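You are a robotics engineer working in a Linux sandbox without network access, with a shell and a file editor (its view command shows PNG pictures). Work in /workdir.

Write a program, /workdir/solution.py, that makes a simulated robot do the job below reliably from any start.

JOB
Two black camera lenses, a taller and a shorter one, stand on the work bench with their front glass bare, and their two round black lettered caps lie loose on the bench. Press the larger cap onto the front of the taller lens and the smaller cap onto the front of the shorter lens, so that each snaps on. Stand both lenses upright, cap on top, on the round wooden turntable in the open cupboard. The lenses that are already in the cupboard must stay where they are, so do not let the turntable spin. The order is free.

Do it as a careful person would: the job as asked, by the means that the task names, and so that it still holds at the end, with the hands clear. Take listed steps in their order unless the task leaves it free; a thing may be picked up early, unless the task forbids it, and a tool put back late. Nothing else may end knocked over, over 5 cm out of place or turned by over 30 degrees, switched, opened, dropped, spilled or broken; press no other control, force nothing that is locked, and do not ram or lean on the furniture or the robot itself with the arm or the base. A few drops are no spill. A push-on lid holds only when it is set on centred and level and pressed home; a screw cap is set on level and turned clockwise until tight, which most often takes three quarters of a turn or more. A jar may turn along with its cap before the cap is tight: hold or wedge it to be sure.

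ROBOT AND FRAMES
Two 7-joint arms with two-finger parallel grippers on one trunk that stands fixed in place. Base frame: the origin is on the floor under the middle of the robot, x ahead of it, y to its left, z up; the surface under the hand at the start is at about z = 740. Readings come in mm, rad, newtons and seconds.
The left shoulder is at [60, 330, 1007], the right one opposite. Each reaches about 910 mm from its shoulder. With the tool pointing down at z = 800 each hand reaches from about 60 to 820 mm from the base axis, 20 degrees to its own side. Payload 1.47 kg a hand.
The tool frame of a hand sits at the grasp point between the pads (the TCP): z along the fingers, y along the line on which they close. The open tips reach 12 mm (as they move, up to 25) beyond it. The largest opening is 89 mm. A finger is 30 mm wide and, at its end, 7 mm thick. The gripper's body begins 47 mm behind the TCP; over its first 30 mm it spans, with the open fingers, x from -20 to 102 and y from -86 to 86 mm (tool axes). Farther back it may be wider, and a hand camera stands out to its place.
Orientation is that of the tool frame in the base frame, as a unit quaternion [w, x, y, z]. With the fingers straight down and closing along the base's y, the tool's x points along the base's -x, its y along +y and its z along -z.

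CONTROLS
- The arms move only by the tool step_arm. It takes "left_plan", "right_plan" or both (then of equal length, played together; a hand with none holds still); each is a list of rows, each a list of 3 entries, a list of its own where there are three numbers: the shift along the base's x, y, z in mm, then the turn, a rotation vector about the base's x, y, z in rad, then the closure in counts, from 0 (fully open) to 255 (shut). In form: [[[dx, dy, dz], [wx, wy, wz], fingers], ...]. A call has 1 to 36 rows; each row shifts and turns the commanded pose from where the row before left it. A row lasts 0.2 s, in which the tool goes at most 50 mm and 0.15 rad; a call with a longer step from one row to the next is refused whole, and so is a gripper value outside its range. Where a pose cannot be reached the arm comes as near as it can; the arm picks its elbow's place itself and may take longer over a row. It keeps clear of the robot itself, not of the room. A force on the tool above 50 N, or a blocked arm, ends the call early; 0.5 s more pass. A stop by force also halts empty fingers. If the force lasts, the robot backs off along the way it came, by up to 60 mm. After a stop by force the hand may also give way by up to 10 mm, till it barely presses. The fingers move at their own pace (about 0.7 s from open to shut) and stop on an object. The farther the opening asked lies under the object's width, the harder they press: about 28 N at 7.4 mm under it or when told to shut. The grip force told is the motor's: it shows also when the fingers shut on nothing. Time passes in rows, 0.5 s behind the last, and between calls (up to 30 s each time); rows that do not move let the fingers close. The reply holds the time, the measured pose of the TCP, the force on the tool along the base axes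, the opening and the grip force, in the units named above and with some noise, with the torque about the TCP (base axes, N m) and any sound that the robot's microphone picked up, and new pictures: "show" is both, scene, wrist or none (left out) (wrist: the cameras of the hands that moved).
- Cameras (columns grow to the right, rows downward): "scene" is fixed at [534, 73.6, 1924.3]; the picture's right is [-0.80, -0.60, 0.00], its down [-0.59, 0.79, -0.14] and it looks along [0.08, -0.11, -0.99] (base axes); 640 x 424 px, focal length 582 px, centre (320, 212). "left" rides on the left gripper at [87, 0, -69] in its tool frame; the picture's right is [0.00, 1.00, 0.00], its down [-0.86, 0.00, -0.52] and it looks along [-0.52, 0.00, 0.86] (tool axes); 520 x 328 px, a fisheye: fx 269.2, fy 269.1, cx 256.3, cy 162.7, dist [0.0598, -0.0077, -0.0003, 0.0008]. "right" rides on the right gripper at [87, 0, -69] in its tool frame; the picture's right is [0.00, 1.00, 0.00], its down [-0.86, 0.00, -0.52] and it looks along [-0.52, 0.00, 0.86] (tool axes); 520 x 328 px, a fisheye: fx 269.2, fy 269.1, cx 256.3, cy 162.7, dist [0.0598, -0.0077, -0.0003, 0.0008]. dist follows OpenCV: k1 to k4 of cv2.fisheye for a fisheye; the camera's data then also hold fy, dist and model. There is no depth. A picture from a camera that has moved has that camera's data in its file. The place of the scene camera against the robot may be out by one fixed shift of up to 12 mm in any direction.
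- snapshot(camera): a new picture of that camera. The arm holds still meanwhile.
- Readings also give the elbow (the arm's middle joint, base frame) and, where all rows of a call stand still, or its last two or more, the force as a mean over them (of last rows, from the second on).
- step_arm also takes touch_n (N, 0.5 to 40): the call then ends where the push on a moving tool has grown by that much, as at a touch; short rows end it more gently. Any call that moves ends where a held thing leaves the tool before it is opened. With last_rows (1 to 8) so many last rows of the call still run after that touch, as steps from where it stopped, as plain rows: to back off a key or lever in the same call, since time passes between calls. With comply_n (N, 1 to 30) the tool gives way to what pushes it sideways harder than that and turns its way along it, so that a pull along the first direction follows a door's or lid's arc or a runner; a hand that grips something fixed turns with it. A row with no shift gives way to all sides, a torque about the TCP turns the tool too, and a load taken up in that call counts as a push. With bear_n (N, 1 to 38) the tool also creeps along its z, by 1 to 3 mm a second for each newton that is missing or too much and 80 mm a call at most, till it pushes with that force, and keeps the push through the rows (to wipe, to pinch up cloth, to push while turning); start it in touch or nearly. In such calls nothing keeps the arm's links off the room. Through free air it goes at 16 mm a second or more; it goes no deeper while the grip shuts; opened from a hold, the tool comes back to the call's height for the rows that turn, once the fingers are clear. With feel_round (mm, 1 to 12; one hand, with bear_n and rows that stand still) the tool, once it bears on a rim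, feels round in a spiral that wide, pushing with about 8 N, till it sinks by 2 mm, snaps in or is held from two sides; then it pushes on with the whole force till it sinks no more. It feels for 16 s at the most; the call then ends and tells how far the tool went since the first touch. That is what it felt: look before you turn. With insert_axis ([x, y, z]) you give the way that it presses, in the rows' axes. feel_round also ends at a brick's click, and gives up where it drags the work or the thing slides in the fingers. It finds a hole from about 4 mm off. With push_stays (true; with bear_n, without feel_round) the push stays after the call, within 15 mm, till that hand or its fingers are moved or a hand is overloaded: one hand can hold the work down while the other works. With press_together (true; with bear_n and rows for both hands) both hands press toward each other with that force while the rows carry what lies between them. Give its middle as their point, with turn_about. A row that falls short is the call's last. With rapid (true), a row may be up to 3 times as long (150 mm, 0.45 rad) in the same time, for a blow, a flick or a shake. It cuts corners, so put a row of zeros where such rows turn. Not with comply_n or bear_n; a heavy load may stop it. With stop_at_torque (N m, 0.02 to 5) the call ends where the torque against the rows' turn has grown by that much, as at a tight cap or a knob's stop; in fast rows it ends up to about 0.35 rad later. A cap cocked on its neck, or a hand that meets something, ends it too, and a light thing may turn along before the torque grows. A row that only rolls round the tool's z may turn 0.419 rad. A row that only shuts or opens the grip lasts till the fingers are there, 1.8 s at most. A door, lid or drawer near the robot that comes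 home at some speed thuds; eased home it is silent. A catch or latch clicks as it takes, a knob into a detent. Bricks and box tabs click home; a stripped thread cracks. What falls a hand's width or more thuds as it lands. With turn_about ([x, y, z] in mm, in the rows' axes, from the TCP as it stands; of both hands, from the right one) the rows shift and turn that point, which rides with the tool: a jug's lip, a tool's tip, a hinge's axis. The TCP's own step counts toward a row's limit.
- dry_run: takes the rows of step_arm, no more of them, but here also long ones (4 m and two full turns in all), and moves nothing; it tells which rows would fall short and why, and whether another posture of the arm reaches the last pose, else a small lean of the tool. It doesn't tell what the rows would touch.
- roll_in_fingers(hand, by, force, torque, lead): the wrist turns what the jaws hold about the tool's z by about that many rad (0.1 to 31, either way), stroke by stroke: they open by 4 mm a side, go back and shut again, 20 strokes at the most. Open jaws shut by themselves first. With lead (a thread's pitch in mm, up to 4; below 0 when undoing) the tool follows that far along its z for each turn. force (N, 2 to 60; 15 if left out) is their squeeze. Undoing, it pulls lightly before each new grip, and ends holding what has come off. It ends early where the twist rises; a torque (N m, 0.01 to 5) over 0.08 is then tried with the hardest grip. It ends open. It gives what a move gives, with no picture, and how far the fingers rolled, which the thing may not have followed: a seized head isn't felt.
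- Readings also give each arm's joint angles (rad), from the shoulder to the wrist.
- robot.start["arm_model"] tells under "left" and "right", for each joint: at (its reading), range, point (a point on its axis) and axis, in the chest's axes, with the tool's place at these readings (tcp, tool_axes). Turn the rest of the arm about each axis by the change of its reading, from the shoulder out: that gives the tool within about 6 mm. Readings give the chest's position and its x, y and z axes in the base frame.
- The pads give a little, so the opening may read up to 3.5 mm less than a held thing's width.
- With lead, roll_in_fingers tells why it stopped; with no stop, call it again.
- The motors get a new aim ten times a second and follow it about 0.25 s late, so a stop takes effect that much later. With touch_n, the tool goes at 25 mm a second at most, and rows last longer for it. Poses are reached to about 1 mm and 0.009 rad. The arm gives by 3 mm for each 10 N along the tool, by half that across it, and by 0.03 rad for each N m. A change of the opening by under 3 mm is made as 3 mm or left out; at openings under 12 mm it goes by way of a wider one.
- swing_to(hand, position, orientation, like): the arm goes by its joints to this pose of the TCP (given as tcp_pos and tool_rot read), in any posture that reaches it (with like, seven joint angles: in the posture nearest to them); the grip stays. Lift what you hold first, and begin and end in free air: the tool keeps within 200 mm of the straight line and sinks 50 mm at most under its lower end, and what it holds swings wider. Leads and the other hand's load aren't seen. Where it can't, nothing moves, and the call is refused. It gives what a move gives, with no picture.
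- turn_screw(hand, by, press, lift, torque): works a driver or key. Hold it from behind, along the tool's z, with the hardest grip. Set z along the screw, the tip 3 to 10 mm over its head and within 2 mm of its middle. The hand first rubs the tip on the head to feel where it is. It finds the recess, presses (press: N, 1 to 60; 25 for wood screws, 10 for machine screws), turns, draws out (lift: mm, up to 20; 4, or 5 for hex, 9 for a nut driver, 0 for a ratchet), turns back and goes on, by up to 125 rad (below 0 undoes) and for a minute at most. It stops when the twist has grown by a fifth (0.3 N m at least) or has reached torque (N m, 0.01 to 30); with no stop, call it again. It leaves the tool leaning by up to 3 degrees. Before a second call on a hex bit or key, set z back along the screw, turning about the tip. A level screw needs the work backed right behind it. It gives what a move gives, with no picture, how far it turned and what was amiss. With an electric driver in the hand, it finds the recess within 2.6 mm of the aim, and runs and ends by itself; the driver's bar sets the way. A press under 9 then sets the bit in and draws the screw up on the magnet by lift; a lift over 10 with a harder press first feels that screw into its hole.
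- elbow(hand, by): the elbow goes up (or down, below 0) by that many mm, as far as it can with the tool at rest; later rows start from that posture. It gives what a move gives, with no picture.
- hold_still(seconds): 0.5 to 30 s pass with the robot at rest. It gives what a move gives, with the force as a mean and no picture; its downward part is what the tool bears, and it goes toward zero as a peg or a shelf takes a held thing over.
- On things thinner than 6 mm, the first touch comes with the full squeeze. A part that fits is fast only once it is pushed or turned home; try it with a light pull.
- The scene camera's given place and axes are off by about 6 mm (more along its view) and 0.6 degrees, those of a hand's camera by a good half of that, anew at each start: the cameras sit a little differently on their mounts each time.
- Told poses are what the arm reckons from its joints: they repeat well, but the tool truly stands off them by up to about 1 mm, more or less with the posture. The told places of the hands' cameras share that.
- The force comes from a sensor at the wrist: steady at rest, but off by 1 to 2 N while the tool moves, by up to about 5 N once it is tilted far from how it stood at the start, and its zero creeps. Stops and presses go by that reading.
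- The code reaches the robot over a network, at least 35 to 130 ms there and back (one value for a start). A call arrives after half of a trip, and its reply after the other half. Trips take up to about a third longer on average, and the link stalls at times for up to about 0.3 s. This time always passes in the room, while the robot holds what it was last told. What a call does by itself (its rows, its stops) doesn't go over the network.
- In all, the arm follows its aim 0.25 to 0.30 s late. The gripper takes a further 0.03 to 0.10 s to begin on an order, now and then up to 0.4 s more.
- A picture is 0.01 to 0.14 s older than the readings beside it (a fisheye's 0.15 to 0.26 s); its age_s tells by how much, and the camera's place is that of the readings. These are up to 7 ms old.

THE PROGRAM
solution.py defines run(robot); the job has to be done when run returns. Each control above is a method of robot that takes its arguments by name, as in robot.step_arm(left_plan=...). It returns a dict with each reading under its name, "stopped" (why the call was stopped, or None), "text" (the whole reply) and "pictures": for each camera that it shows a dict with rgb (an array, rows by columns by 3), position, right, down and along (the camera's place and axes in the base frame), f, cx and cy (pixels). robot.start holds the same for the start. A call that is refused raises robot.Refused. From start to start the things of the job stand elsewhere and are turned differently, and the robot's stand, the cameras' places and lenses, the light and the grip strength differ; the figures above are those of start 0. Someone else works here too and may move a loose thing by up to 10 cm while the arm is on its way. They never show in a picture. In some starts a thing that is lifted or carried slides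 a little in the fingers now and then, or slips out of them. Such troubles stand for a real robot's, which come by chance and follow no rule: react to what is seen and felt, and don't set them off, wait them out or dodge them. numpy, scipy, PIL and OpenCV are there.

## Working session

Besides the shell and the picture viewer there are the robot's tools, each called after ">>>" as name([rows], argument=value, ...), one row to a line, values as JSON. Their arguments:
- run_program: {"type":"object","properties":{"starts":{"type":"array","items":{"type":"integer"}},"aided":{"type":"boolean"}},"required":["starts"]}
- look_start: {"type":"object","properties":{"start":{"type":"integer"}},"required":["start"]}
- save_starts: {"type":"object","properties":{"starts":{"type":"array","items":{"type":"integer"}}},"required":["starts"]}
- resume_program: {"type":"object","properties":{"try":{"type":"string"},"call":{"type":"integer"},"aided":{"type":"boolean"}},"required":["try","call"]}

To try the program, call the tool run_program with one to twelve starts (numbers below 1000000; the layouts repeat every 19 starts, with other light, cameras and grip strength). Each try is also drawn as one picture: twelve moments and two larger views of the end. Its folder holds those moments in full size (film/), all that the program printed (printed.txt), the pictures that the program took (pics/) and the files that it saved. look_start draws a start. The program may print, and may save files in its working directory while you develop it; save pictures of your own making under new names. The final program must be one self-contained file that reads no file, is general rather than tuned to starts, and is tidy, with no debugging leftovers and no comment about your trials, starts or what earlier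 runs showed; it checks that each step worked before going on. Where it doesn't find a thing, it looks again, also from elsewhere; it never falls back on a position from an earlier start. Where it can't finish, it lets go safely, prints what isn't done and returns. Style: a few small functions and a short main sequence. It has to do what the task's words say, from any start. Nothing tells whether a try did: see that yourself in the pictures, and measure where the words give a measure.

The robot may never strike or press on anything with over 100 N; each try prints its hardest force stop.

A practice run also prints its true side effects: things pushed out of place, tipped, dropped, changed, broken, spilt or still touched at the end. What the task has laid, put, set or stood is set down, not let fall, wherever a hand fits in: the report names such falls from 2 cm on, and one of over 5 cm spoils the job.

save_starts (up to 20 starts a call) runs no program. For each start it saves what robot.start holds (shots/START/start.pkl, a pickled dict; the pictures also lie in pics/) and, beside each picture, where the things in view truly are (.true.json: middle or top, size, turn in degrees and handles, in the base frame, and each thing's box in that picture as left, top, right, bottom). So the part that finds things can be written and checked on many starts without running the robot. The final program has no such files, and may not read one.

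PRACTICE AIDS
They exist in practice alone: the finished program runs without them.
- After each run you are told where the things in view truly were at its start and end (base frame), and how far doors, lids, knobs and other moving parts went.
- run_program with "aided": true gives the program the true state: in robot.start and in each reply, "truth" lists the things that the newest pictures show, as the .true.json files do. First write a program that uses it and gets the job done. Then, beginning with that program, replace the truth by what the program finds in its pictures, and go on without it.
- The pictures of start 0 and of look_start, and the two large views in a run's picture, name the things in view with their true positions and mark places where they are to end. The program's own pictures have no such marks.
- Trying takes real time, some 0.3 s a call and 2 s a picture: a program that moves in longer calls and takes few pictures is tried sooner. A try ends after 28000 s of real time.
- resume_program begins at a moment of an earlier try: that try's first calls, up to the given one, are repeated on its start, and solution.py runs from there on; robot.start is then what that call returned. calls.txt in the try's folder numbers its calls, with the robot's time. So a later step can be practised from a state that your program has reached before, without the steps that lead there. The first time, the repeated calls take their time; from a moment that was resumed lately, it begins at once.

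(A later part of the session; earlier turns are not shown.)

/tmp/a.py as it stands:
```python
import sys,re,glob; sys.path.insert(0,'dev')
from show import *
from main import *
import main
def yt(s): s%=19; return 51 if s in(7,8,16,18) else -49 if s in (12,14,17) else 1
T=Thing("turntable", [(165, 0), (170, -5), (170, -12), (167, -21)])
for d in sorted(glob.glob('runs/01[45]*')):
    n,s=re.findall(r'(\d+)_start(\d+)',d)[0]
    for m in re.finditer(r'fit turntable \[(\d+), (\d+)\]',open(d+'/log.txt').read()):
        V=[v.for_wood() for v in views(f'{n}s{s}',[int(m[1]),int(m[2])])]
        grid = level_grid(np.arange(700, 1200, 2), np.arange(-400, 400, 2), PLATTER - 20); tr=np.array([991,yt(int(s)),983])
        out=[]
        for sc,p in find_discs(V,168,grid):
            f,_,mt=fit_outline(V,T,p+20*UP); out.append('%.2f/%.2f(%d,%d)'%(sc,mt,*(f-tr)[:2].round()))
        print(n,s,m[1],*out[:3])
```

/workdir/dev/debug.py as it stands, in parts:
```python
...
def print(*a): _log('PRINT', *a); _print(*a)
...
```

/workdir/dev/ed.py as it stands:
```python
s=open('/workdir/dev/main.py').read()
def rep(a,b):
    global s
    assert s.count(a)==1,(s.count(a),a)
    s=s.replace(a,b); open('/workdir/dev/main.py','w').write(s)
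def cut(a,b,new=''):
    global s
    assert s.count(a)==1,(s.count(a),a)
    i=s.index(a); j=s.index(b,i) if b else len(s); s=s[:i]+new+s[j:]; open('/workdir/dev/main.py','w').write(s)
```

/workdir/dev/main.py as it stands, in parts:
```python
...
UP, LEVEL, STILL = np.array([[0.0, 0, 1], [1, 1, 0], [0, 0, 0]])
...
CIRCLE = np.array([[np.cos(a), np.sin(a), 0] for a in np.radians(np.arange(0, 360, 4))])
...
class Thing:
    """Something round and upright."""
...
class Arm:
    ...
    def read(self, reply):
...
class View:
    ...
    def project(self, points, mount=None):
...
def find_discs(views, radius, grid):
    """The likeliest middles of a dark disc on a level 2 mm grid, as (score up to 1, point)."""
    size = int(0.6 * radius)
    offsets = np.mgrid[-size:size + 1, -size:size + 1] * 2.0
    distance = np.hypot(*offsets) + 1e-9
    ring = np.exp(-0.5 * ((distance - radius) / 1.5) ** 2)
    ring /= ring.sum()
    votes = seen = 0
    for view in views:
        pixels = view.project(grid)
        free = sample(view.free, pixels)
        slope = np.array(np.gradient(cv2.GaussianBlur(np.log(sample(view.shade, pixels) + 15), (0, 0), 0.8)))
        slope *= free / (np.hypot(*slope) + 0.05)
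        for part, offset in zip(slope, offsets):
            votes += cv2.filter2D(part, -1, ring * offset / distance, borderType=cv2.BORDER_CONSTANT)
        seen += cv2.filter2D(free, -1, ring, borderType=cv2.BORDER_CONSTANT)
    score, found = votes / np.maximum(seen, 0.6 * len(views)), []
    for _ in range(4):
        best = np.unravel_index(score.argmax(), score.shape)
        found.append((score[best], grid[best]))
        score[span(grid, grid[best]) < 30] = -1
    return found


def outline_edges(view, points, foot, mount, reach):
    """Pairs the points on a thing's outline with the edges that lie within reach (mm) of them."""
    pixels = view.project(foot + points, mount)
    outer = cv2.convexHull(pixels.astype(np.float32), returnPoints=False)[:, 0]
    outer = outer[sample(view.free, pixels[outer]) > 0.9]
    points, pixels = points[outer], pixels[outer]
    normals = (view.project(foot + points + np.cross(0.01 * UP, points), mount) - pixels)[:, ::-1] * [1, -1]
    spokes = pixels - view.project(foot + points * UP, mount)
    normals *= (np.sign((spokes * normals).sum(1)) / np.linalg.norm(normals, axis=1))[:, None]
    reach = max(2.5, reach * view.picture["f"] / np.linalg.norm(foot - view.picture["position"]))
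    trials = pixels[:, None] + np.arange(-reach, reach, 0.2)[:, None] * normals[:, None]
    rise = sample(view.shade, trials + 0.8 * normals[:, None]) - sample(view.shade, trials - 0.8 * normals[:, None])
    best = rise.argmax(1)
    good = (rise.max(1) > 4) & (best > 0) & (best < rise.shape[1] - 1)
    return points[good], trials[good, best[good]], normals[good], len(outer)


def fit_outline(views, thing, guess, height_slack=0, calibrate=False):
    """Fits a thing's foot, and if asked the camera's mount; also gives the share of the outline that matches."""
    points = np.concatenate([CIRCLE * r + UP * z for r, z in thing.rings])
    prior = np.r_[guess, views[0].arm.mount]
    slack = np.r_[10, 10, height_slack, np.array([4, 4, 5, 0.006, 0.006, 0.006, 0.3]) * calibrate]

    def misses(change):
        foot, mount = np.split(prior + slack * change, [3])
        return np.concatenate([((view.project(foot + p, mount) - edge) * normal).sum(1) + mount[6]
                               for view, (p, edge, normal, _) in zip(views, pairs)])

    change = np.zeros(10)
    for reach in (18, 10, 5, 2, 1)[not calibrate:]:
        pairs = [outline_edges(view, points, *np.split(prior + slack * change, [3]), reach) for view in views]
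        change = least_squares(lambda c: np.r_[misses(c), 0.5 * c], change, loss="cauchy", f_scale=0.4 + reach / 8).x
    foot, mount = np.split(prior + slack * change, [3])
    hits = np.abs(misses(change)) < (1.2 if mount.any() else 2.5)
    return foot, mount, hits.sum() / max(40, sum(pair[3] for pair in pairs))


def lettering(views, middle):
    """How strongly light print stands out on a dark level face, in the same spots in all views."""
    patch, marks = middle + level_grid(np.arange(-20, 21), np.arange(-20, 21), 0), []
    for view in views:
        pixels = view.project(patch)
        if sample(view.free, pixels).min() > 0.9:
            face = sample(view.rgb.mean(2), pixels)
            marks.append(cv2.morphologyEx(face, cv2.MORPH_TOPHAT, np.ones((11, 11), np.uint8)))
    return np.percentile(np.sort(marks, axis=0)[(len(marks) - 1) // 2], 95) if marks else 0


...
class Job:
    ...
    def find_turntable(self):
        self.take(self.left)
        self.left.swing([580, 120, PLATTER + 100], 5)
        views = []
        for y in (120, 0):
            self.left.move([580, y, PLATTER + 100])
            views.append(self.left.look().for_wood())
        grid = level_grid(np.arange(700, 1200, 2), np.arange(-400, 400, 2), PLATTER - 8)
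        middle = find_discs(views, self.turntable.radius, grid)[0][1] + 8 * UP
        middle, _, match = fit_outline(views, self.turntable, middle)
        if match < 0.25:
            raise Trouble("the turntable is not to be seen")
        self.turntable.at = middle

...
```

View /workdir/pics/m.png

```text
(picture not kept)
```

```bash
cd /workdir && python3 - <<'E'
import sys; sys.path.insert(0,'dev')
from ed import *
rep("(22 * (distance / radius - 1)) ** 2","((distance - radius) / 1.5) ** 2")
E
sed -i 's/PLATTER - 8/PLATTER - 20/; s/p+8\*UP/p+20*UP/; s/find_discs(V,170/find_discs(V,168/' /tmp/a.py; python3 /tmp/a.py | awk '{print $2,$3,$4,$5}' | paste - - -
```

```text
0 0 0.27/0.80(-6,-1) 0.18/0.52(-25,29)	0 20 0.27/0.57(-1,-1) 0.19/0.41(29,-10)	11 0 0.31/0.70(8,-1) 0.17/0.62(36,2)
12 0 0.30/0.72(-4,3) 0.20/0.55(24,-6)	13 0 0.31/0.79(-1,-3) 0.18/0.58(25,-14)	13 21 0.30/0.57(1,-2) 0.18/0.35(26,-12)
14 0 0.30/0.78(5,0) 0.20/0.60(34,-10)	14 36 0.30/0.54(1,-4) 0.20/0.36(29,-15)	16 0 0.30/0.74(2,-3) 0.17/0.57(29,6)
16 21 0.29/0.56(-3,-3) 0.17/0.33(17,2)	18 0 0.32/0.74(6,-2) 0.18/0.61(32,4)	18 20 0.33/0.54(-1,0) 0.17/0.34(-19,28)
2 0 0.31/0.72(0,-5) 0.19/0.58(29,-13)	2 25 0.32/0.55(-2,-3) 0.18/0.34(27,-11)	3 0 0.30/0.66(8,-1) 0.17/0.46(38,-11)
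3 30 0.31/0.54(0,-2) 0.19/0.36(28,-12)	6 0 0.29/0.81(0,-6) 0.19/0.69(29,-14)	6 20 0.29/0.57(0,-2) 0.18/0.45(28,-11)
7 0 0.29/0.70(3,-2) 0.18/0.30(-13,140)	7 21 0.28/0.52(-2,-2) 0.17/0.26(-17,117)	8 0 0.31/0.63(5,6) 0.17/0.56(30,12)
8 20 0.30/0.65(0,0) 0.16/0.28(24,10)	10 0 0.30/0.64(5,-1) 0.18/0.53(34,-8)	10 18 0.30/0.59(-1,-2) 0.18/0.27(25,1)
11 0 0.31/0.68(8,0) 0.17/0.62(34,5)	11 28 0.32/0.52(-2,-1) 0.17/0.41(28,-9)	12 0 0.30/0.72(-4,3) 0.20/0.53(24,-6)
12 18 0.31/0.56(-2,-4) 0.20/0.33(26,-15)	14 0 0.30/0.74(5,0) 0.21/0.63(35,-10)	14 28 0.29/0.55(-1,-3) 0.20/0.35(27,-14)
15 0 0.28/0.73(-2,-3) 0.18/0.56(26,-13)	15 18 0.29/0.53(-1,-3) 0.20/0.36(27,-14)	17 0 0.32/0.72(1,-2) 0.21/0.58(30,-12)
17 18 0.31/0.54(-3,-4) 0.20/0.34(26,-15)	2 0 0.31/0.76(0,-3) 0.19/0.57(28,-14)	4 0 0.29/0.57(6,-5) 0.17/0.36(-8,22)
4 73 0.30/0.52(-5,-2) 0.20/0.36(25,-13)	5 0 0.28/0.71(-4,6) 0.20/0.65(25,-3)	5 18 0.28/0.47(-6,0) 0.20/0.41(22,-7)
9 0 0.30/0.63(3,1) 0.17/0.49(32,-7)	9 21 0.30/0.59(0,-2) 0.19/0.34(26,-12)	
```

```bash
cd /workdir && python3 - <<'E'
import sys; sys.path.insert(0,'dev')
from ed import *
cut("def fit_outline(views","def lettering",'''def fit(views, things, feet, slack, reaches):
    """Fits the camera's mount and the things' feet to their outlines; also gives the share of these that matches."""
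    prior = np.r_[views[0].arm.mount, np.ravel(feet)]

    def unpack(change):
        values = prior + slack * change
        return values[:7], values[7:].reshape(-1, 3)

    def misses(change):
        mount, feet = unpack(change)
        return np.concatenate([((view.project(feet[i] + points, mount) - edges) * normals).sum(1) + mount[6]
                               for view, i, points, edges, normals, _ in pairs])

    change = np.zeros(len(prior))
    for reach in reaches:
        mount, feet = unpack(change)
        pairs = [(view, i, *outline_edges(view, thing, feet[i], mount, reach))
                 for view in views for i, thing in enumerate(things)]
        change = least_squares(lambda c: np.r_[misses(c), 0.5 * c], change, loss="cauchy", f_scale=0.4 + reach / 8).x
    mount, feet = unpack(change)
    hits = np.abs(misses(change)) < (1.2 if mount.any() else 2.5)
    return mount, feet, hits.sum() / max(40, sum(pair[-1] for pair in pairs))


def fit_thing(views, thing, guess, height_slack=0):
    """A thing's foot near a guess, and how well its outline matches there."""
    _, feet, match = fit(views, [thing], [guess], np.r_[np.zeros(7), 10, 10, height_slack], (10, 5, 2, 1))
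    return feet[0], match


def fit_mount(views, things):
    """How the camera sits on its mount, and how well the things' outlines match with that."""
    slack = np.r_[4, 4, 5, 0.006, 0.006, 0.006, 0.3, [10, 10, 0] * len(things)]
    mount, _, match = fit(views, things, [thing.at for thing in things], slack, (15, 10, 5, 2, 1))
    return mount, match


''')
rep('''def outline_edges(view, points, foot, mount, reach):
    """Pairs the points on a thing's outline with the edges that lie within reach (mm) of them."""
''','''def outline_edges(view, thing, foot, mount, reach):
    """Pairs the points on a thing's outline with the edges that lie within reach (mm) of them."""
    points = np.concatenate([CIRCLE * radius + UP * height for radius, height in thing.rings])
''')
E
cat > /tmp/c.py <<'E'
import sys,re,glob,time; sys.path.insert(0,'dev')
from show import *
from main import *
from multiprocessing import Pool
TH={'taller lens':[(37.7, 99), (38.6, 91), (34.3, 22.5), (25.7, 1.5)],'shorter lens':[(32.3, 57), (34.4, 49.5), (34.4, 45), (32, 32), (28, 4)],'larger cap':[(37.2, 7.5), (37.2, 3)],'smaller cap':[(32.2, 7.5), (32.2, 3)]}
TN={'taller lens':'wide-angle lens','shorter lens':'ultra-wide lens'}
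def one(d):
    n,s=re.findall(r'(\d+)_start(\d+)',d)[0]; txt=open(d+'/log.txt').read(); r=f'{n}s{s}'
    T={}
    for m in re.finditer(r'fit (\w+ \w+) \[2, 3, 4\] \[([^\]]*)\]',txt):
        p=np.array([float(x) for x in m[2].split()])
        if p[1]<350: T[m[1]]=Thing(m[1],TH[m[1]],p)
    V=views(r,range(2,8),np.zeros(7)); t=time.time(); mount,mt=fit_mount(V,list(T.values())); t=time.time()-t
    out=f'{r} m%.2f %.1fs '%(mt,t)+str(np.r_[mount[:3],np.degrees(mount[3:6]),mount[6]].round(1))
    try: old=views(r,[8])[0].arm.mount
    except: return out
    for M in (old,mount):
        out+=' ||'
        for m in re.finditer(r'fit (\w+ \w+) \[(\d+)\] \[([^\]]*)\].*inhand',txt):
            v=views(r,[int(m[2])],M)[0]
            if v.arm.hand=='left' and 'cap' in m[1] and v.arm.holding:
                f,k=fit_thing([v],T[m[1]],np.array([float(x) for x in m[3].split()]),1); out+=' %4.1f,%4.1f'%tuple(v.arm.rot.inv().apply(f-v.arm.pos)[:2])
    return out
with Pool(4) as p: print('\n'.join(p.map(one,sorted(glob.glob('runs/015*'))+[f'runs/014_start{s}' for s in (0,2,6,7,8,13,16,18)])))
E
OMP_NUM_THREADS=1 OPENBLAS_NUM_THREADS=1 python3 /tmp/c.py
```

```text
015s10 m0.92 1.3s [ 1.4  0.1  1.7  0.3 -0.1  0.2 -0.1] ||  0.8,-0.0  0.6,-0.7 ||  0.7, 0.1  0.4,-0.5
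015s11 m0.79 1.3s [ 2.8  0.6 -3.4  0.6 -0.2  0.1 -0.3] ||  0.2,-0.4 ||  1.0,-0.7
015s12 m0.92 1.2s [ 1.1 -5.1  4.1  0.3 -0.3  0.1 -0.1] ||  0.0, 0.1  1.5,-0.3 ||  0.1, 0.2  1.6,-0.3
015s14 m0.80 1.2s [-0.1  1.9 -1.8  0.  -0.6 -0.1 -0.2] ||  0.3, 0.5 ||  0.5, 0.6
015s15 m0.92 1.1s [-3.5 -0.3 -1.7 -0.  -0.3 -0.3 -0.1] ||  1.1,-0.5 -0.7,-0.6 ||  1.4,-0.4 -0.4,-0.7
015s17 m0.91 1.1s [ 1.8  0.5 -1.8  0.  -0.3  0.1 -0.2] ||  0.0,-0.0  0.5,-0.6 ||  0.4, 0.2  0.9,-0.5
015s2 m0.82 1.1s [-1.8  1.7 -4.3  0.1 -0.2 -0.1 -0.3] || ||
015s4 m0.87 1.3s [ 0.6  3.8  5.8  0.3  0.2 -0.4 -0.4] || -0.5, 1.1 || -0.6, 1.2
015s5 m0.88 1.2s [ 0.9 -2.8 -1.8  0.3 -0.3 -0.3 -0.1] || -0.7, 0.8  1.7, 0.1 || -0.5, 0.7  1.7, 0.1
015s9 m0.90 1.2s [-1.   0.1  7.5  0.1 -0.2 -0.  -0.1] ||  1.1, 0.6  1.1,-0.5 ||  1.0, 0.8  1.1,-0.3
014s0 m0.80 1.2s [-3.2 -1.6  5.4 -0.1  0.  -0.2 -0.2] ||  0.4, 0.2  0.3, 0.1 ||  0.6, 0.3  0.5, 0.2
014s2 m0.82 1.5s [-1.5  2.2 -5.  -0.  -0.2  0.  -0.3] || -0.5, 0.6 -1.2, 0.1 ||  0.7,-0.6  0.1,-1.0
014s6 m0.92 1.1s [-4.8 -1.5 -4.8  0.2 -0.3  0.2 -0.2] ||  2.0,-1.6  0.9,-1.1 ||  2.2,-1.5  0.9,-0.8
014s7 m0.78 1.2s [-3.  -0.   1.5  0.3 -0.3  0.1 -0.2] || -0.3,-0.6  1.6,-0.4 || -0.6,-0.5  1.4,-0.3
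014s8 m0.80 1.3s [ 3.6 -0.2  4.5  0.  -0.4  0.3 -0.1] ||  1.0, 0.1  0.5,-0.5 ||  0.5,-0.1  0.0,-0.6
014s13 m0.76 1.2s [-2.2  1.6 -0.8 -0.2 -0.2 -0.3 -0. ] ||  1.3, 0.2  0.5, 1.1 ||  1.6, 0.2  0.8, 1.1
014s16 m0.74 0.8s [ 1.4 -0.8 -1.3  0.3  0.   0.2 -0.3] ||  0.6,-0.3  0.7, 0.0 ||  0.3,-0.4  0.6, 0.0
014s18 m0.89 0.6s [ 1.9  1.6 -2.8  0.3 -0.   0.2 -0.2] ||  0.9, 1.5  0.7, 0.4 ||  1.2, 1.5  0.9, 0.3
```

```bash
cd /workdir && cat dev/main.py
```

```text
"""Cap two camera lenses and stand them on the turntable in the cupboard.

Lengths are in mm and in the base frame; pitch and roll are in degrees.
"""
from dataclasses import dataclass

import cv2
import numpy as np
from scipy.ndimage import map_coordinates
from scipy.optimize import least_squares
from scipy.spatial.transform import Rotation

BENCH = 740.0
PLATTER = BENCH + 243  # top of the turntable
TRAVEL = BENCH + 165  # here the hand, even with a cap, passes over both lenses
HIGH = BENCH + 310  # here the arm may swing, and the camera sees the whole bench
UP, LEVEL, STILL = np.array([[0.0, 0, 1], [1, 1, 0], [0, 0, 0]])
OPEN = 89.0
TOP_REACH = 690  # from the shoulder, fingers down
SIDE_REACH = 480  # nearer to the shoulder the wrist can't bend enough for a grip from the side
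CIRCLE = np.array([[np.cos(a), np.sin(a), 0] for a in np.radians(np.arange(0, 360, 4))])
SURVEYS = [[(430, 170), (520, 50), (390, -90)], [(540, 150), (350, 50), (500, -120)], [(330, 220), (590, 80), (440, -20)]]
# The cupboard's front and its open door as (point, normal), from the turntable's middle.
WALLS = np.array([[(-215, 0, 0), (-1, 0, 0)], [(-213, -146, 0), (-0.62, 0.79, 0)]])
# The open hand as boxes (x, y, z ranges in the tool frame), mirrored in y.
HAND_BOXES = [
    ((-16, 16), (44, 52), (0, 20)),  # fingertip
    ((-16, 16), (44, 58), (-35, 8)),  # finger
    ((-10, 10), (50, 86), (-88, -35)),  # knuckle
    ((-26, 26), (0, 51), (-95, -47)),  # palm
    ((35, 102), (0, 15), (-125, -62)),  # camera
    ((-57, -30), (0, 20), (-120, -80)),  # plug
    ((-42, 42), (0, 55), (-300, -95)),  # wrist
]


class Trouble(Exception):
    """A step did not work."""


@dataclass(eq=False)
class Thing:
    """Something round and upright."""

    name: str
    rings: list  # its outline as (radius, height over its foot), from the top down
    at: np.ndarray = None  # the middle of its foot, where it was last seen
    handled: bool = False
    face_down: bool = False

    @property
    def height(self):
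        return self.rings[0][1]

    @property
    def top(self):
        return self.at + self.height * UP

    @property
    def radius(self):
        return max(r for r, _ in self.rings)


@dataclass(eq=False)
class Lens(Thing):
    cap: Thing = None
    waist: tuple = None  # diameter and height of the rubber ring by which it is carried
    pitch: float = None  # of the hand that carries it
    hover: float = None  # how high over the turntable it fits through the opening
    bearing: float = None  # of its place on the turntable, from the front to the left
    capped: bool = False
    shelved: bool = False


def box_points(box):
    axes = [np.linspace(lo, hi, 2 + int((hi - lo) / 9)) for lo, hi in box]
    return np.stack(np.meshgrid(*axes), -1).reshape(-1, 3)


HAND = np.concatenate([box_points(box) * [1, s, 1] for box in HAND_BOXES for s in (1, -1)])


def span(a, b):
    """Distance on the level."""
    return np.linalg.norm(np.subtract(a, b)[..., :2], axis=-1)


def tip(opening):
    """How far the fingertips reach beyond the TCP."""
    return np.interp(opening, [0, 44, 64, 75, OPEN], [24.5, 23.7, 20.4, 17.4, 12.4])


# ---------------------------------------------------------------- moving


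class Arm:
    """One arm. Its tool stays in the upright plane through the shoulder, so the wrist never flips."""

    def __init__(self, robot, hand):
        self.robot, self.hand = robot, hand
        self.side = 1 if hand == "left" else -1
        self.shoulder = np.add(robot.start["chest position"], robot.start["arm_model"][hand]["point"][0])
        self.pitch, self.roll, self.width = 90, 0, OPEN
        self.mount = np.zeros(7)  # the camera's shift and turn on its mount, and its edges' bias
        self.calibrated = self.snapped = False
        self.load = self.hang = None  # what it has picked up, and how far that reaches below the TCP
        self.base = np.array([430, 170 * self.side, HIGH])
        self.read(robot.start)

    def read(self, reply):
        self.pos = np.array(reply[f"{self.hand}_tcp_pos"])
        self.rot = Rotation.from_quat(np.roll(reply[f"{self.hand}_tool_rot"], -1))
        self.force = np.array(reply[f"{self.hand}_wrist_force"])
        self.opening = reply[f"{self.hand}_opening"]
        self.holding = reply[f"{self.hand}_grip_force"] > 8 and self.opening > 3
        self.snapped |= any("heard" in line and "snap" in line for line in reply["text"].splitlines())
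        return reply["stopped"]

    def outward(self, pos):
        return (pos - self.shoulder) * LEVEL / span(pos, self.shoulder)

    def attitude(self, pos, pitch, roll):
        x, y, _ = self.outward(pos)
        return Rotation.from_euler("ZYZ", [np.degrees(np.arctan2(y, x)), 90 + pitch, 180 + roll], degrees=True)

    def play(self, steps, **options):
        counts = int(round(255 * (1 - self.width / OPEN)))
        rows = [[[float(v) for v in shift], [float(v) for v in turn], counts] for shift, turn in steps]
        for i in range(0, len(rows), 36):
            stopped = self.read(self.robot.step_arm(**{f"{self.hand}_plan": rows[i:i + 36]}, **options))
            if self.load and not self.holding:
                raise Trouble(f"the {self.load.name} has slipped out of the fingers")
            if stopped:
                return stopped
        return None

    def go(self, pos, pitch=None, roll=None, step=35, **options):
        """Goes in a straight line; returns why it was stopped, if it was."""
        start = np.r_[self.pos, self.pitch, self.roll]
        end = np.r_[pos, self.pitch if pitch is None else pitch, self.roll if roll is None else roll]
        way = end - start
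        count = 1 + int(max(np.linalg.norm(way[:3]) / step, span(end, start) / 35 + np.abs(way[3:]).sum() / 7))
        rots = [self.rot] + [self.attitude(p[:3], *p[3:]) for p in np.linspace(start, end, count + 1)[1:]]
        steps = []
        for a, b in zip(rots, rots[1:]):
            turn = (b * a.inv()).as_rotvec()
            parts = 1 + int(np.linalg.norm(turn) / 0.145)
            steps += [(way[:3] / count / parts, turn / parts)] * parts
        self.pitch, self.roll = end[3:]
        return self.play(steps + [(STILL, STILL)], **options)

    def move(self, pos, *attitude, **options):
        stopped = self.go(pos, *attitude, **options)
        if stopped or np.linalg.norm(self.pos - pos) > 6:
            raise Trouble(f"the {self.hand} hand did not get to {np.round(pos)}: {stopped or 'out of reach'}")

    def touch_down(self, lowest, force=3):
        """Sinks till it touches; returns whether it did."""
        return bool(self.go(np.r_[self.pos[:2], lowest], step=1.2, touch_n=force))

    def rise(self, height=TRAVEL):
        if self.pos[2] < height - 3:
            self.move(np.r_[self.pos[:2], height])

    def swing(self, pos, pitch):
        """Goes through free air into the posture with the elbow up and the wrist unrolled."""
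        heading = -self.side * np.arcsin(self.outward(pos)[1])
        self.pitch, self.roll = pitch, 0
        stopped = self.read(self.robot.swing_to(
            hand=self.hand, position=[float(v) for v in pos],
            orientation=np.roll(self.attitude(pos, pitch, 0).as_quat(), 1).tolist(),
            like=[float(heading), 0, 0, 2.4, 0, float(np.radians(pitch - 45)), 0]))
        if stopped:
            raise Trouble(f"the {self.hand} arm was stopped: {stopped}")

    def grip(self, width):
        self.width = min(width, OPEN)
        self.play([(STILL, STILL)] * 3)

    def seize(self, thing, width):
        self.grip(width - 12)
        if not self.holding or abs(self.opening - width) > 4:
            raise Trouble(f"the {thing.name} is not in the fingers")
        self.load, self.hang, thing.handled = thing, self.pos[2] - thing.at[2], True

    def release(self, width=OPEN):
        self.load = None
        self.grip(width)

    def press(self):
        """Pushes down ever harder, till something snaps or the force nears its limit, and draws back."""
        spot, pushed = self.pos, np.zeros(3)
        while not self.snapped and self.force[2] < 41 and pushed[2] > -45 and spot[2] - self.pos[2] < 5:
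            # Under load the arm bends away from its shoulder, which would drag the work along.
            drift = (0.6 * (spot - self.pos) + 0.1 * self.force) * LEVEL
            push = drift - 3 * (UP + 0.4 * self.outward(spot))
            pushed += push
            if self.play([(push, STILL)]):
                pushed = STILL
                break
        self.play([(-pushed / 3, STILL)] * 3 + [(10 * UP, STILL)])

    def look(self):
        return View(self.robot.snapshot(camera=self.hand)["pictures"][self.hand], self)


# ---------------------------------------------------------------- seeing


class View:
    """A picture from a hand's camera."""

    def __init__(self, picture, arm):
        self.picture, self.arm = picture, arm
        self.axes = np.array([picture["right"], picture["down"], picture["along"]])
        self.rgb = cv2.GaussianBlur(picture["rgb"].astype(np.float32), (0, 0), 0.7)
        self.shade = self.rgb[..., 0]  # what is sought is darker in this than its background
        self.free = np.zeros(self.shade.shape, np.float32)  # 1 where no finger is in the way
        self.free[3:-3, 3:-3] = 1
        finger = box_points(((-18, 18), (arm.opening / 2 - 2, arm.opening / 2 + 16), (-45, tip(arm.opening) + 2)))
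        for s in (1, -1):
            self.hide(arm.pos + arm.rot.apply(finger * [1, s, 1]))

    def hide(self, points):
        cv2.fillConvexPoly(self.free, cv2.convexHull(self.project(points).astype(np.int32)), 0)

    def for_wood(self):
        """Makes reddish wood the thing that is sought."""
        self.shade = 150 * (self.rgb[..., 2] + 10) / (self.rgb[..., 0] + 10)
        return self

    def project(self, points, mount=None):
        p, mount = self.picture, self.arm.mount if mount is None else mount
        q = (points - p["position"]) @ self.axes.T - mount[:3]
        q = q + np.cross(mount[3:6], q)
        off_axis = np.hypot(q[..., 0], q[..., 1]) + 1e-9
        angle = np.arctan2(off_axis, q[..., 2])
        scale = angle * np.polyval([*p["dist"][::-1], 1], angle**2) / off_axis
        return q[..., :2] * scale[..., None] * [p["f"], p["fy"]] + [p["cx"], p["cy"]]


def sample(image, pixels):
    return map_coordinates(image, [pixels[..., 1], pixels[..., 0]], order=1, mode="nearest")


def level_grid(xs, ys, z):
    return np.stack(np.meshgrid(xs, ys, [z], indexing="ij"), -1)[:, :, 0].astype(float)


def find_discs(views, radius, grid):
    """The likeliest middles of a dark disc on a level 2 mm grid, as (score up to 1, point)."""
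    size = int(0.6 * radius)
    offsets = np.mgrid[-size:size + 1, -size:size + 1] * 2.0
    distance = np.hypot(*offsets) + 1e-9
    ring = np.exp(-0.5 * ((distance - radius) / 1.5) ** 2)
    ring /= ring.sum()
    votes = seen = 0
    for view in views:
        pixels = view.project(grid)
        free = sample(view.free, pixels)
        slope = np.array(np.gradient(cv2.GaussianBlur(np.log(sample(view.shade, pixels) + 15), (0, 0), 0.8)))
        slope *= free / (np.hypot(*slope) + 0.05)
        for part, offset in zip(slope, offsets):
            votes += cv2.filter2D(part, -1, ring * offset / distance, borderType=cv2.BORDER_CONSTANT)
        seen += cv2.filter2D(free, -1, ring, borderType=cv2.BORDER_CONSTANT)
    score, found = votes / np.maximum(seen, 0.6 * len(views)), []
    for _ in range(4):
        best = np.unravel_index(score.argmax(), score.shape)
        found.append((score[best], grid[best]))
        score[span(grid, grid[best]) < 30] = -1
    return found


def outline_edges(view, thing, foot, mount, reach):
    """Pairs the points on a thing's outline with the edges that lie within reach (mm) of them."""
    points = np.concatenate([CIRCLE * radius + UP * height for radius, height in thing.rings])
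    pixels = view.project(foot + points, mount)
    outer = cv2.convexHull(pixels.astype(np.float32), returnPoints=False)[:, 0]
    outer = outer[sample(view.free, pixels[outer]) > 0.9]
    points, pixels = points[outer], pixels[outer]
    normals = (view.project(foot + points + np.cross(0.01 * UP, points), mount) - pixels)[:, ::-1] * [1, -1]
    spokes = pixels - view.project(foot + points * UP, mount)
    normals *= (np.sign((spokes * normals).sum(1)) / np.linalg.norm(normals, axis=1))[:, None]
    reach = max(2.5, reach * view.picture["f"] / np.linalg.norm(foot - view.picture["position"]))
    trials = pixels[:, None] + np.arange(-reach, reach, 0.2)[:, None] * normals[:, None]
    rise = sample(view.shade, trials + 0.8 * normals[:, None]) - sample(view.shade, trials - 0.8 * normals[:, None])
    best = rise.argmax(1)
    good = (rise.max(1) > 4) & (best > 0) & (best < rise.shape[1] - 1)
    return points[good], trials[good, best[good]], normals[good], len(outer)


def fit(views, things, feet, slack, reaches):
    """Fits the camera's mount and the things' feet to their outlines; also gives the share of these that matches."""
    prior = np.r_[views[0].arm.mount, np.ravel(feet)]

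    def unpack(change):
        values = prior + slack * change
        return values[:7], values[7:].reshape(-1, 3)

    def misses(change):
        mount, feet = unpack(change)
        return np.concatenate([((view.project(feet[i] + points, mount) - edges) * normals).sum(1) + mount[6]
                               for view, i, points, edges, normals, _ in pairs])

    change = np.zeros(len(prior))
    for reach in reaches:
        mount, feet = unpack(change)
        pairs = [(view, i, *outline_edges(view, thing, feet[i], mount, reach))
                 for view in views for i, thing in enumerate(things)]
        change = least_squares(lambda c: np.r_[misses(c), 0.5 * c], change, loss="cauchy", f_scale=0.4 + reach / 8).x
    mount, feet = unpack(change)
    hits = np.abs(misses(change)) < (1.2 if mount.any() else 2.5)
    return mount, feet, hits.sum() / max(40, sum(pair[-1] for pair in pairs))


def fit_thing(views, thing, guess, height_slack=0):
    """A thing's foot near a guess, and how well its outline matches there."""
    _, feet, match = fit(views, [thing], [guess], np.r_[np.zeros(7), 10, 10, height_slack], (10, 5, 2, 1))
    return feet[0], match


def fit_mount(views, things):
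    """How the camera sits on its mount, and how well the things' outlines match with that."""
    slack = np.r_[4, 4, 5, 0.006, 0.006, 0.006, 0.3, [10, 10, 0] * len(things)]
    mount, _, match = fit(views, things, [thing.at for thing in things], slack, (15, 10, 5, 2, 1))
    return mount, match


def lettering(views, middle):
    """How strongly light print stands out on a dark level face, in the same spots in all views."""
    patch, marks = middle + level_grid(np.arange(-20, 21), np.arange(-20, 21), 0), []
    for view in views:
        pixels = view.project(patch)
        if sample(view.free, pixels).min() > 0.9:
            face = sample(view.rgb.mean(2), pixels)
< truncated lines 337-409 >
...t if arm is self.left else self.left
            other.swing(other.shoulder + [220, 30 * other.side, 150], 90)
        self.arm = arm
        arm.swing(arm.base, 55)

    def find_turntable(self):
        self.take(self.left)
        self.left.swing([580, 120, PLATTER + 100], 5)
        views = []
        for y in (120, 0):
            self.left.move([580, y, PLATTER + 100])
            views.append(self.left.look().for_wood())
        grid = level_grid(np.arange(700, 1200, 2), np.arange(-400, 400, 2), PLATTER - 8)
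        middle = find_discs(views, self.turntable.radius, grid)[0][1] + 8 * UP
        middle, _, match = fit_outline(views, self.turntable, middle)
        if match < 0.25:
            raise Trouble("the turntable is not to be seen")
        self.turntable.at = middle

    def identify(self, views):
        """Gives each thing that is missing the dark disc that fits it best."""
        sightings, blanks = [], []
        for thing in self.missing():
            grid = level_grid(np.arange(220, 800, 2), np.arange(-420, 560, 2), BENCH + thing.height - 1)
            sightings += [(score, top, thing) for score, top in find_discs(views, thing.radius, grid)]
        for score, top, thing in sorted(sightings, key=lambda sighting: -sighting[0]):
            taken = [other.at for other in self.obstacles()] + [foot for _, foot in blanks]
            if score > 0.35 and thing.at is None and all(span(top, other) > 50 for other in taken):
                foot, _, match = fit_outline(views, thing, np.r_[top[:2], BENCH])
                if match > 0.4 and (thing in self.lenses or lettering(views, top) > 4.5):
                    thing.at, thing.face_down = foot, False
                elif match > 0.4:
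                    blanks.append((thing, foot))
        for lens in self.lenses:
            if lens.cap in self.missing() and lens in self.obstacles() and lettering(views, lens.top + 6 * UP) > 8:
                lens.cap.at = lens.top - UP
        if not self.missing():
            self.strangers = [foot for _, foot in blanks] or self.strangers
        for cap, foot in blanks:
            if cap.at is None and cap.handled and all(span(foot, other) > 30 for other in self.strangers):
                cap.at, cap.face_down = foot, True

    def survey(self, *needed):
        """Finds the lenses and caps on the bench, and looks from elsewhere while one is missing."""
        arm = self.arm
        self.take(arm)
        for thing in self.obstacles():
            thing.at = None
        for spots in SURVEYS:
            views = []
            for x, y in spots:
                arm.move([x, y * arm.side, HIGH])
                views.append(arm.look())
            self.identify(views)
            if not self.missing():
                break
        for thing in needed:
            if thing.at is None:
                raise Trouble(f"the {thing.name} is not to be seen")
        return views

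    def locate(self, thing, view):
        """Measures a thing from close by; returns whether it is still where it was."""
        foot, _, match = fit_outline([view], thing, thing.at)
        if match > 0.45:
            thing.at = foot
        return match > 0.45

    def close_in(self, thing, approach):
        """Goes up to a thing and measures it, following it if it has been moved; returns the picture."""
        for _ in range(3):
            approach()
            view = self.arm.look()
            if self.locate(thing, view):
                return view
            self.survey(thing)
        raise Trouble(f"the {thing.name} is not where it was seen")

    def calibrate(self):
        """Learns how the camera sits on its mount, from one lens seen from afar and from three sides."""
        arm = self.arm
        arm.mount = np.zeros(7)
        views = self.survey()
        standing = [lens for lens in self.lenses if lens in self.obstacles()]
        if not standing:
            raise Trouble("no lens is to be seen")
        lens = min(standing, key=lambda lens: span(lens.at, arm.shoulder))
        for roll in (-110, 0, 110):
            self.travel(np.r_[lens.at[:2], TRAVEL], 90, roll)
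            views.append(arm.look())
        lens.at, arm.mount, _ = fit_outline(views, lens, lens.at, calibrate=True)
        for view in views[-3:]:
            foot, _, match = fit_outline([view], lens, lens.at)
            if match < 0.35 or span(foot, lens.at) > 2:
                raise Trouble(f"the views of the {lens.name} do not agree")
        arm.calibrated = True

    def reach_down(self, thing, height):
        """Brings the open fingers down round a thing, till the TCP is that high over its foot."""
        def approach():
            roll, room = self.best_roll(thing.at + height * UP, thing)
            if room < 2:
                raise Trouble(f"the hand has no room at the {thing.name}")
            self.travel(np.r_[thing.at[:2], TRAVEL], 90, roll)

        self.close_in(thing, approach)
        self.arm.move(thing.top + 28 * UP, touch_n=8)
        self.arm.move(thing.at + height * UP, step=4, touch_n=5)

    def free_place(self, thing, suits):
        """The nearest place on the bench that suits and has room for a thing."""
        steps = np.arange(-300, 301, 15)
        places = np.r_[thing.at[:2], BENCH] + level_grid(steps, steps, 0).reshape(-1, 3)
        for place in places[np.argsort(span(places, thing.at))]:
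            if (place[0] > 330 and place[1] < self.turntable.at[1] + 250 and span(place, self.arm.shoulder) < TOP_REACH
                    and self.room(place + CIRCLE * thing.radius, thing) > 35 and suits(place)):
                return place
        raise Trouble(f"there is no free place for the {thing.name}")

    def set_down(self, place):
        """Sets what the hand holds on the bench."""
        arm = self.arm
        pos = place + arm.hang * UP
        self.travel(pos + 14 * UP, arm.pitch, self.best_roll(pos)[0] if arm.pitch == 90 else 0)
        arm.touch_down(pos[2] - 6)
        arm.load.at = place
        arm.release()

    def side_grip(self, lens, foot):
        """Where the left TCP is while it holds a lens whose foot is there."""
        return foot + lens.waist[1] * UP - 6 * self.left.outward(foot)

    def open_at_side(self, lens, foot, margin=0):
        """Whether the left hand could take a lens from the side if it stood there."""
        arm, pos = self.left, self.side_grip(lens, foot)
        shadow = (pos + arm.attitude(pos, lens.pitch, 0).apply(HAND)) * LEVEL + (BENCH + 35) * UP
        return span(foot, arm.shoulder) > SIDE_REACH + margin and self.room(shadow, lens) > 12 + margin

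    def shift(self, lens):
        """Stands a lens where it is clear of everything else."""
        self.reach_down(lens, lens.height - 8)
        place = self.free_place(lens, lambda place: self.open_at_side(lens, place, 10))
        self.arm.seize(lens, 2 * lens.radius)
        self.set_down(place)

    def pinch_cap(self, cap, lift):
        """Takes a cap by its rim; the bench, once touched, gives the height."""
        arm = self.arm
        if not arm.touch_down(arm.pos[2] - 10):
            raise Trouble("the bench is not felt")
        arm.move(np.r_[cap.at[:2], arm.pos[2] + lift], step=4)
        arm.seize(cap, 2 * cap.radius)

    def pick_cap(self, cap):
        if self.best_roll(cap.at + tip(OPEN) * UP, cap)[1] < 6:
            near = [lens for lens in self.lenses if lens in self.obstacles() and span(lens.at, cap.at) < 130]
            if near:
                self.shift(min(near, key=lambda lens: span(lens.at, cap.at) - lens.height / 2))
        self.reach_down(cap, tip(OPEN) + 4)
        self.pinch_cap(cap, tip(2 * cap.radius) - tip(OPEN) + 0.5)

    def turn_over(self, cap):
        """Takes a cap that lies face down with the hand leaning back, tilts it past upright and lets it lie over."""
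        arm = self.arm

        def suits(place):
            return SIDE_REACH < span(place, arm.shoulder) < SIDE_REACH + 25 and all(
                self.room(place + 30 * UP + arm.attitude(place, pitch, 0).apply(HAND), cap) > 10 for pitch in (20, 125))

        place = self.free_place(cap, suits)
        self.pick_cap(cap)
        self.set_down(place)
        arm.move(place + 45 * UP)
        arm.move(place + 45 * UP, 125, 0)
        arm.move(place + 24 * UP, step=4)
        self.pinch_cap(cap, 0.8 * (tip(2 * cap.radius) - tip(OPEN)))
        arm.move(place + 60 * UP)
        arm.move(place + 60 * UP, 20)
        arm.touch_down(BENCH + 33)
        arm.release()
        arm.rise()

    def lay_cap(self, lens):
        """Lays the held cap into the lens's front ring, both measured in one picture."""
        arm, cap = self.arm, lens.cap

        def approach():
            roll, _ = self.best_roll(lens.top + arm.hang * UP, lens)
            aside = arm.attitude(lens.at, 90, roll).apply([-lens.radius - 28, 0, 0])
            self.travel(lens.top + aside + (arm.hang + 20) * UP, 90, roll)

        view = self.close_in(lens, approach)
        foot, _, match = fit_outline([view], cap, arm.pos - arm.hang * UP, height_slack=1)
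        offset = (foot - arm.pos) * LEVEL if match > 0.5 else STILL
        seat = lens.top + (arm.hang - 1) * UP - offset
        arm.move(seat + 15 * UP, step=20)
        for height in (9, 5):
            arm.move(seat + height * UP, step=3, touch_n=5)
        if not arm.touch_down(seat[2] - 4):
            raise Trouble(f"the {lens.name} is not felt under the cap")
        arm.release(2 * cap.radius + 12)

    def press_cap(self, lens):
        """Pushes on the middle of the cap with shut fingers; returns whether it snapped."""
        arm, top = self.arm, lens.top + (7 + tip(0)) * UP
        arm.move(top + 10 * UP, step=8)
        arm.grip(0)
        arm.move(top + 5 * UP, step=4)
        if not arm.touch_down(top[2] - 4):
            raise Trouble(f"the {lens.cap.name} is not felt on the lens")
        arm.press()
        arm.grip(OPEN)
        return arm.snapped

    def tug_cap(self, lens):
        """Lifts the cap that lies on a lens; returns whether it is fast, and else keeps it in the hand."""
        arm, cap = self.arm, lens.cap
        cap.at = lens.top - UP
        pos = lens.top + (tip(2 * cap.radius) + 1.5) * UP
        self.travel(pos + 15 * UP, 90, self.best_roll(pos, lens, cap)[0])
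        arm.move(pos, step=3, touch_n=3)
        empty = arm.force[2]
        arm.seize(cap, 2 * cap.radius)
        arm.move(pos + 8 * UP, step=2)
        if empty - arm.force[2] < 1.5:
            return False
        arm.touch_down(pos[2] - 3)
        arm.release()
        return True

    def cap_lens(self, lens):
        cap = lens.cap
        self.survey(lens, cap)
        self.take(self.left if span([lens.at, cap.at], self.left.shoulder).max() < TOP_REACH else self.right)
        if not self.arm.calibrated:
            self.calibrate()
            self.survey(lens, cap)
        if cap.face_down:
            self.turn_over(cap)
            self.survey(lens, cap)
            if cap.face_down:
                raise Trouble(f"the {cap.name} still lies face down")
        self.arm.snapped = False
        if cap.at[2] > BENCH:
            lens.capped = self.tug_cap(lens)
        else:
            self.pick_cap(cap)
        for _ in range(3):
            if not lens.capped:
                self.lay_cap(lens)
                lens.capped = self.press_cap(lens) or self.tug_cap(lens)
        if not lens.capped:
            raise Trouble(f"the {cap.name} does not snap on")
        lens.rings.insert(0, (cap.radius, lens.height + 5.5))

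    def pick_lens(self, lens):
        arm = self.left

        def approach():
            if not self.open_at_side(lens, lens.at):
                self.shift(lens)
                self.take(arm)
            pos = self.side_grip(lens, lens.at) - 30 * arm.outward(lens.at)
            arm.swing(np.r_[pos[:2], HIGH], lens.pitch)
            arm.move(pos + 100 * UP)

        self.take(arm)
        self.survey(lens)
        self.close_in(lens, approach)
        pos = self.side_grip(lens, lens.at)
        arm.move(pos - 20 * arm.outward(pos) + 55 * UP, touch_n=6)
        arm.move(pos, touch_n=5)
        arm.seize(lens, lens.waist[0])

    def shelve(self, lens):
        arm = self.left
        angle = np.radians(lens.bearing)
        place = self.turntable.at + 118 * np.array([-np.cos(angle), np.sin(angle), 0])
        pos = self.side_grip(lens, place)
        gate = np.array([self.turntable.at[0] - 290, pos[1], pos[2] + lens.hover])
        self.pick_lens(lens)
        arm.move(np.r_[arm.pos[:2], BENCH + 120 + arm.hang], step=25)
        arm.move(gate, step=25)
        foot, _, match = fit_outline([arm.look()], lens, arm.pos + place - pos, height_slack=10)
        if match < 0.25 or foot[2] < PLATTER + 7:
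            raise Trouble(f"the {lens.name} has slid in the fingers")
        arm.move(pos + lens.hover * UP, touch_n=4)
        if not arm.touch_down(pos[2] - 8, 2.5):
            raise Trouble("the turntable is not felt")
        arm.release(lens.waist[0] + 11)
        lens.shelved, lens.at = True, place
        arm.move(arm.pos - 35 * arm.outward(pos), step=5)
        arm.move(gate, step=15)
        if fit_outline([arm.look()], lens, place)[2] < 0.2:
            print(f"The {lens.name} is not seen to stand where it was set down.")
        arm.move(gate - [100, 0, 0])

    def let_go(self):
        """Leaves the cupboard, sets what the hand holds on the bench and opens the hand."""
        arm = self.arm
        if self.turntable.at is None:
            return
        if arm.pitch < 45 and arm.pos[0] > self.turntable.at[0] - 340 and arm.pos[2] > PLATTER:
            arm.move(np.r_[self.turntable.at[0] - 345, arm.pos[1:]], step=10)
        if arm.load and arm.holding:
            thing = arm.load
            self.set_down(self.free_place(thing, lambda place: arm.pitch > 45 or self.open_at_side(thing, place, 10)))
        arm.release()
        arm.rise()

    def attempt(self, step, *things):
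        """Does a step, if need be several times; returns whether it worked."""
        for _ in range(5):
            try:
                step(*things)
                return True
            except self.faults as fault:
                print(f"{step.__name__}: {fault}")
                self.let_go()
        return False


def run(robot):
    job = Job(robot)
    try:
        if job.attempt(job.find_turntable) and job.attempt(job.calibrate):
            capped = [lens for lens in job.lenses if job.attempt(job.cap_lens, lens)]
            job.attempt(job.find_turntable)
            for lens in capped:
                job.attempt(job.shelve, lens)
            job.take(job.left)
    except job.faults as fault:
        print(f"Stopped: {fault}")
    for lens in job.lenses:
        if not lens.capped:
            print(f"Not done: the {lens.cap.name} is not on the {lens.name}.")
        if not lens.shelved:
            print(f"Not done: the {lens.name} is not on the turntable.")
```

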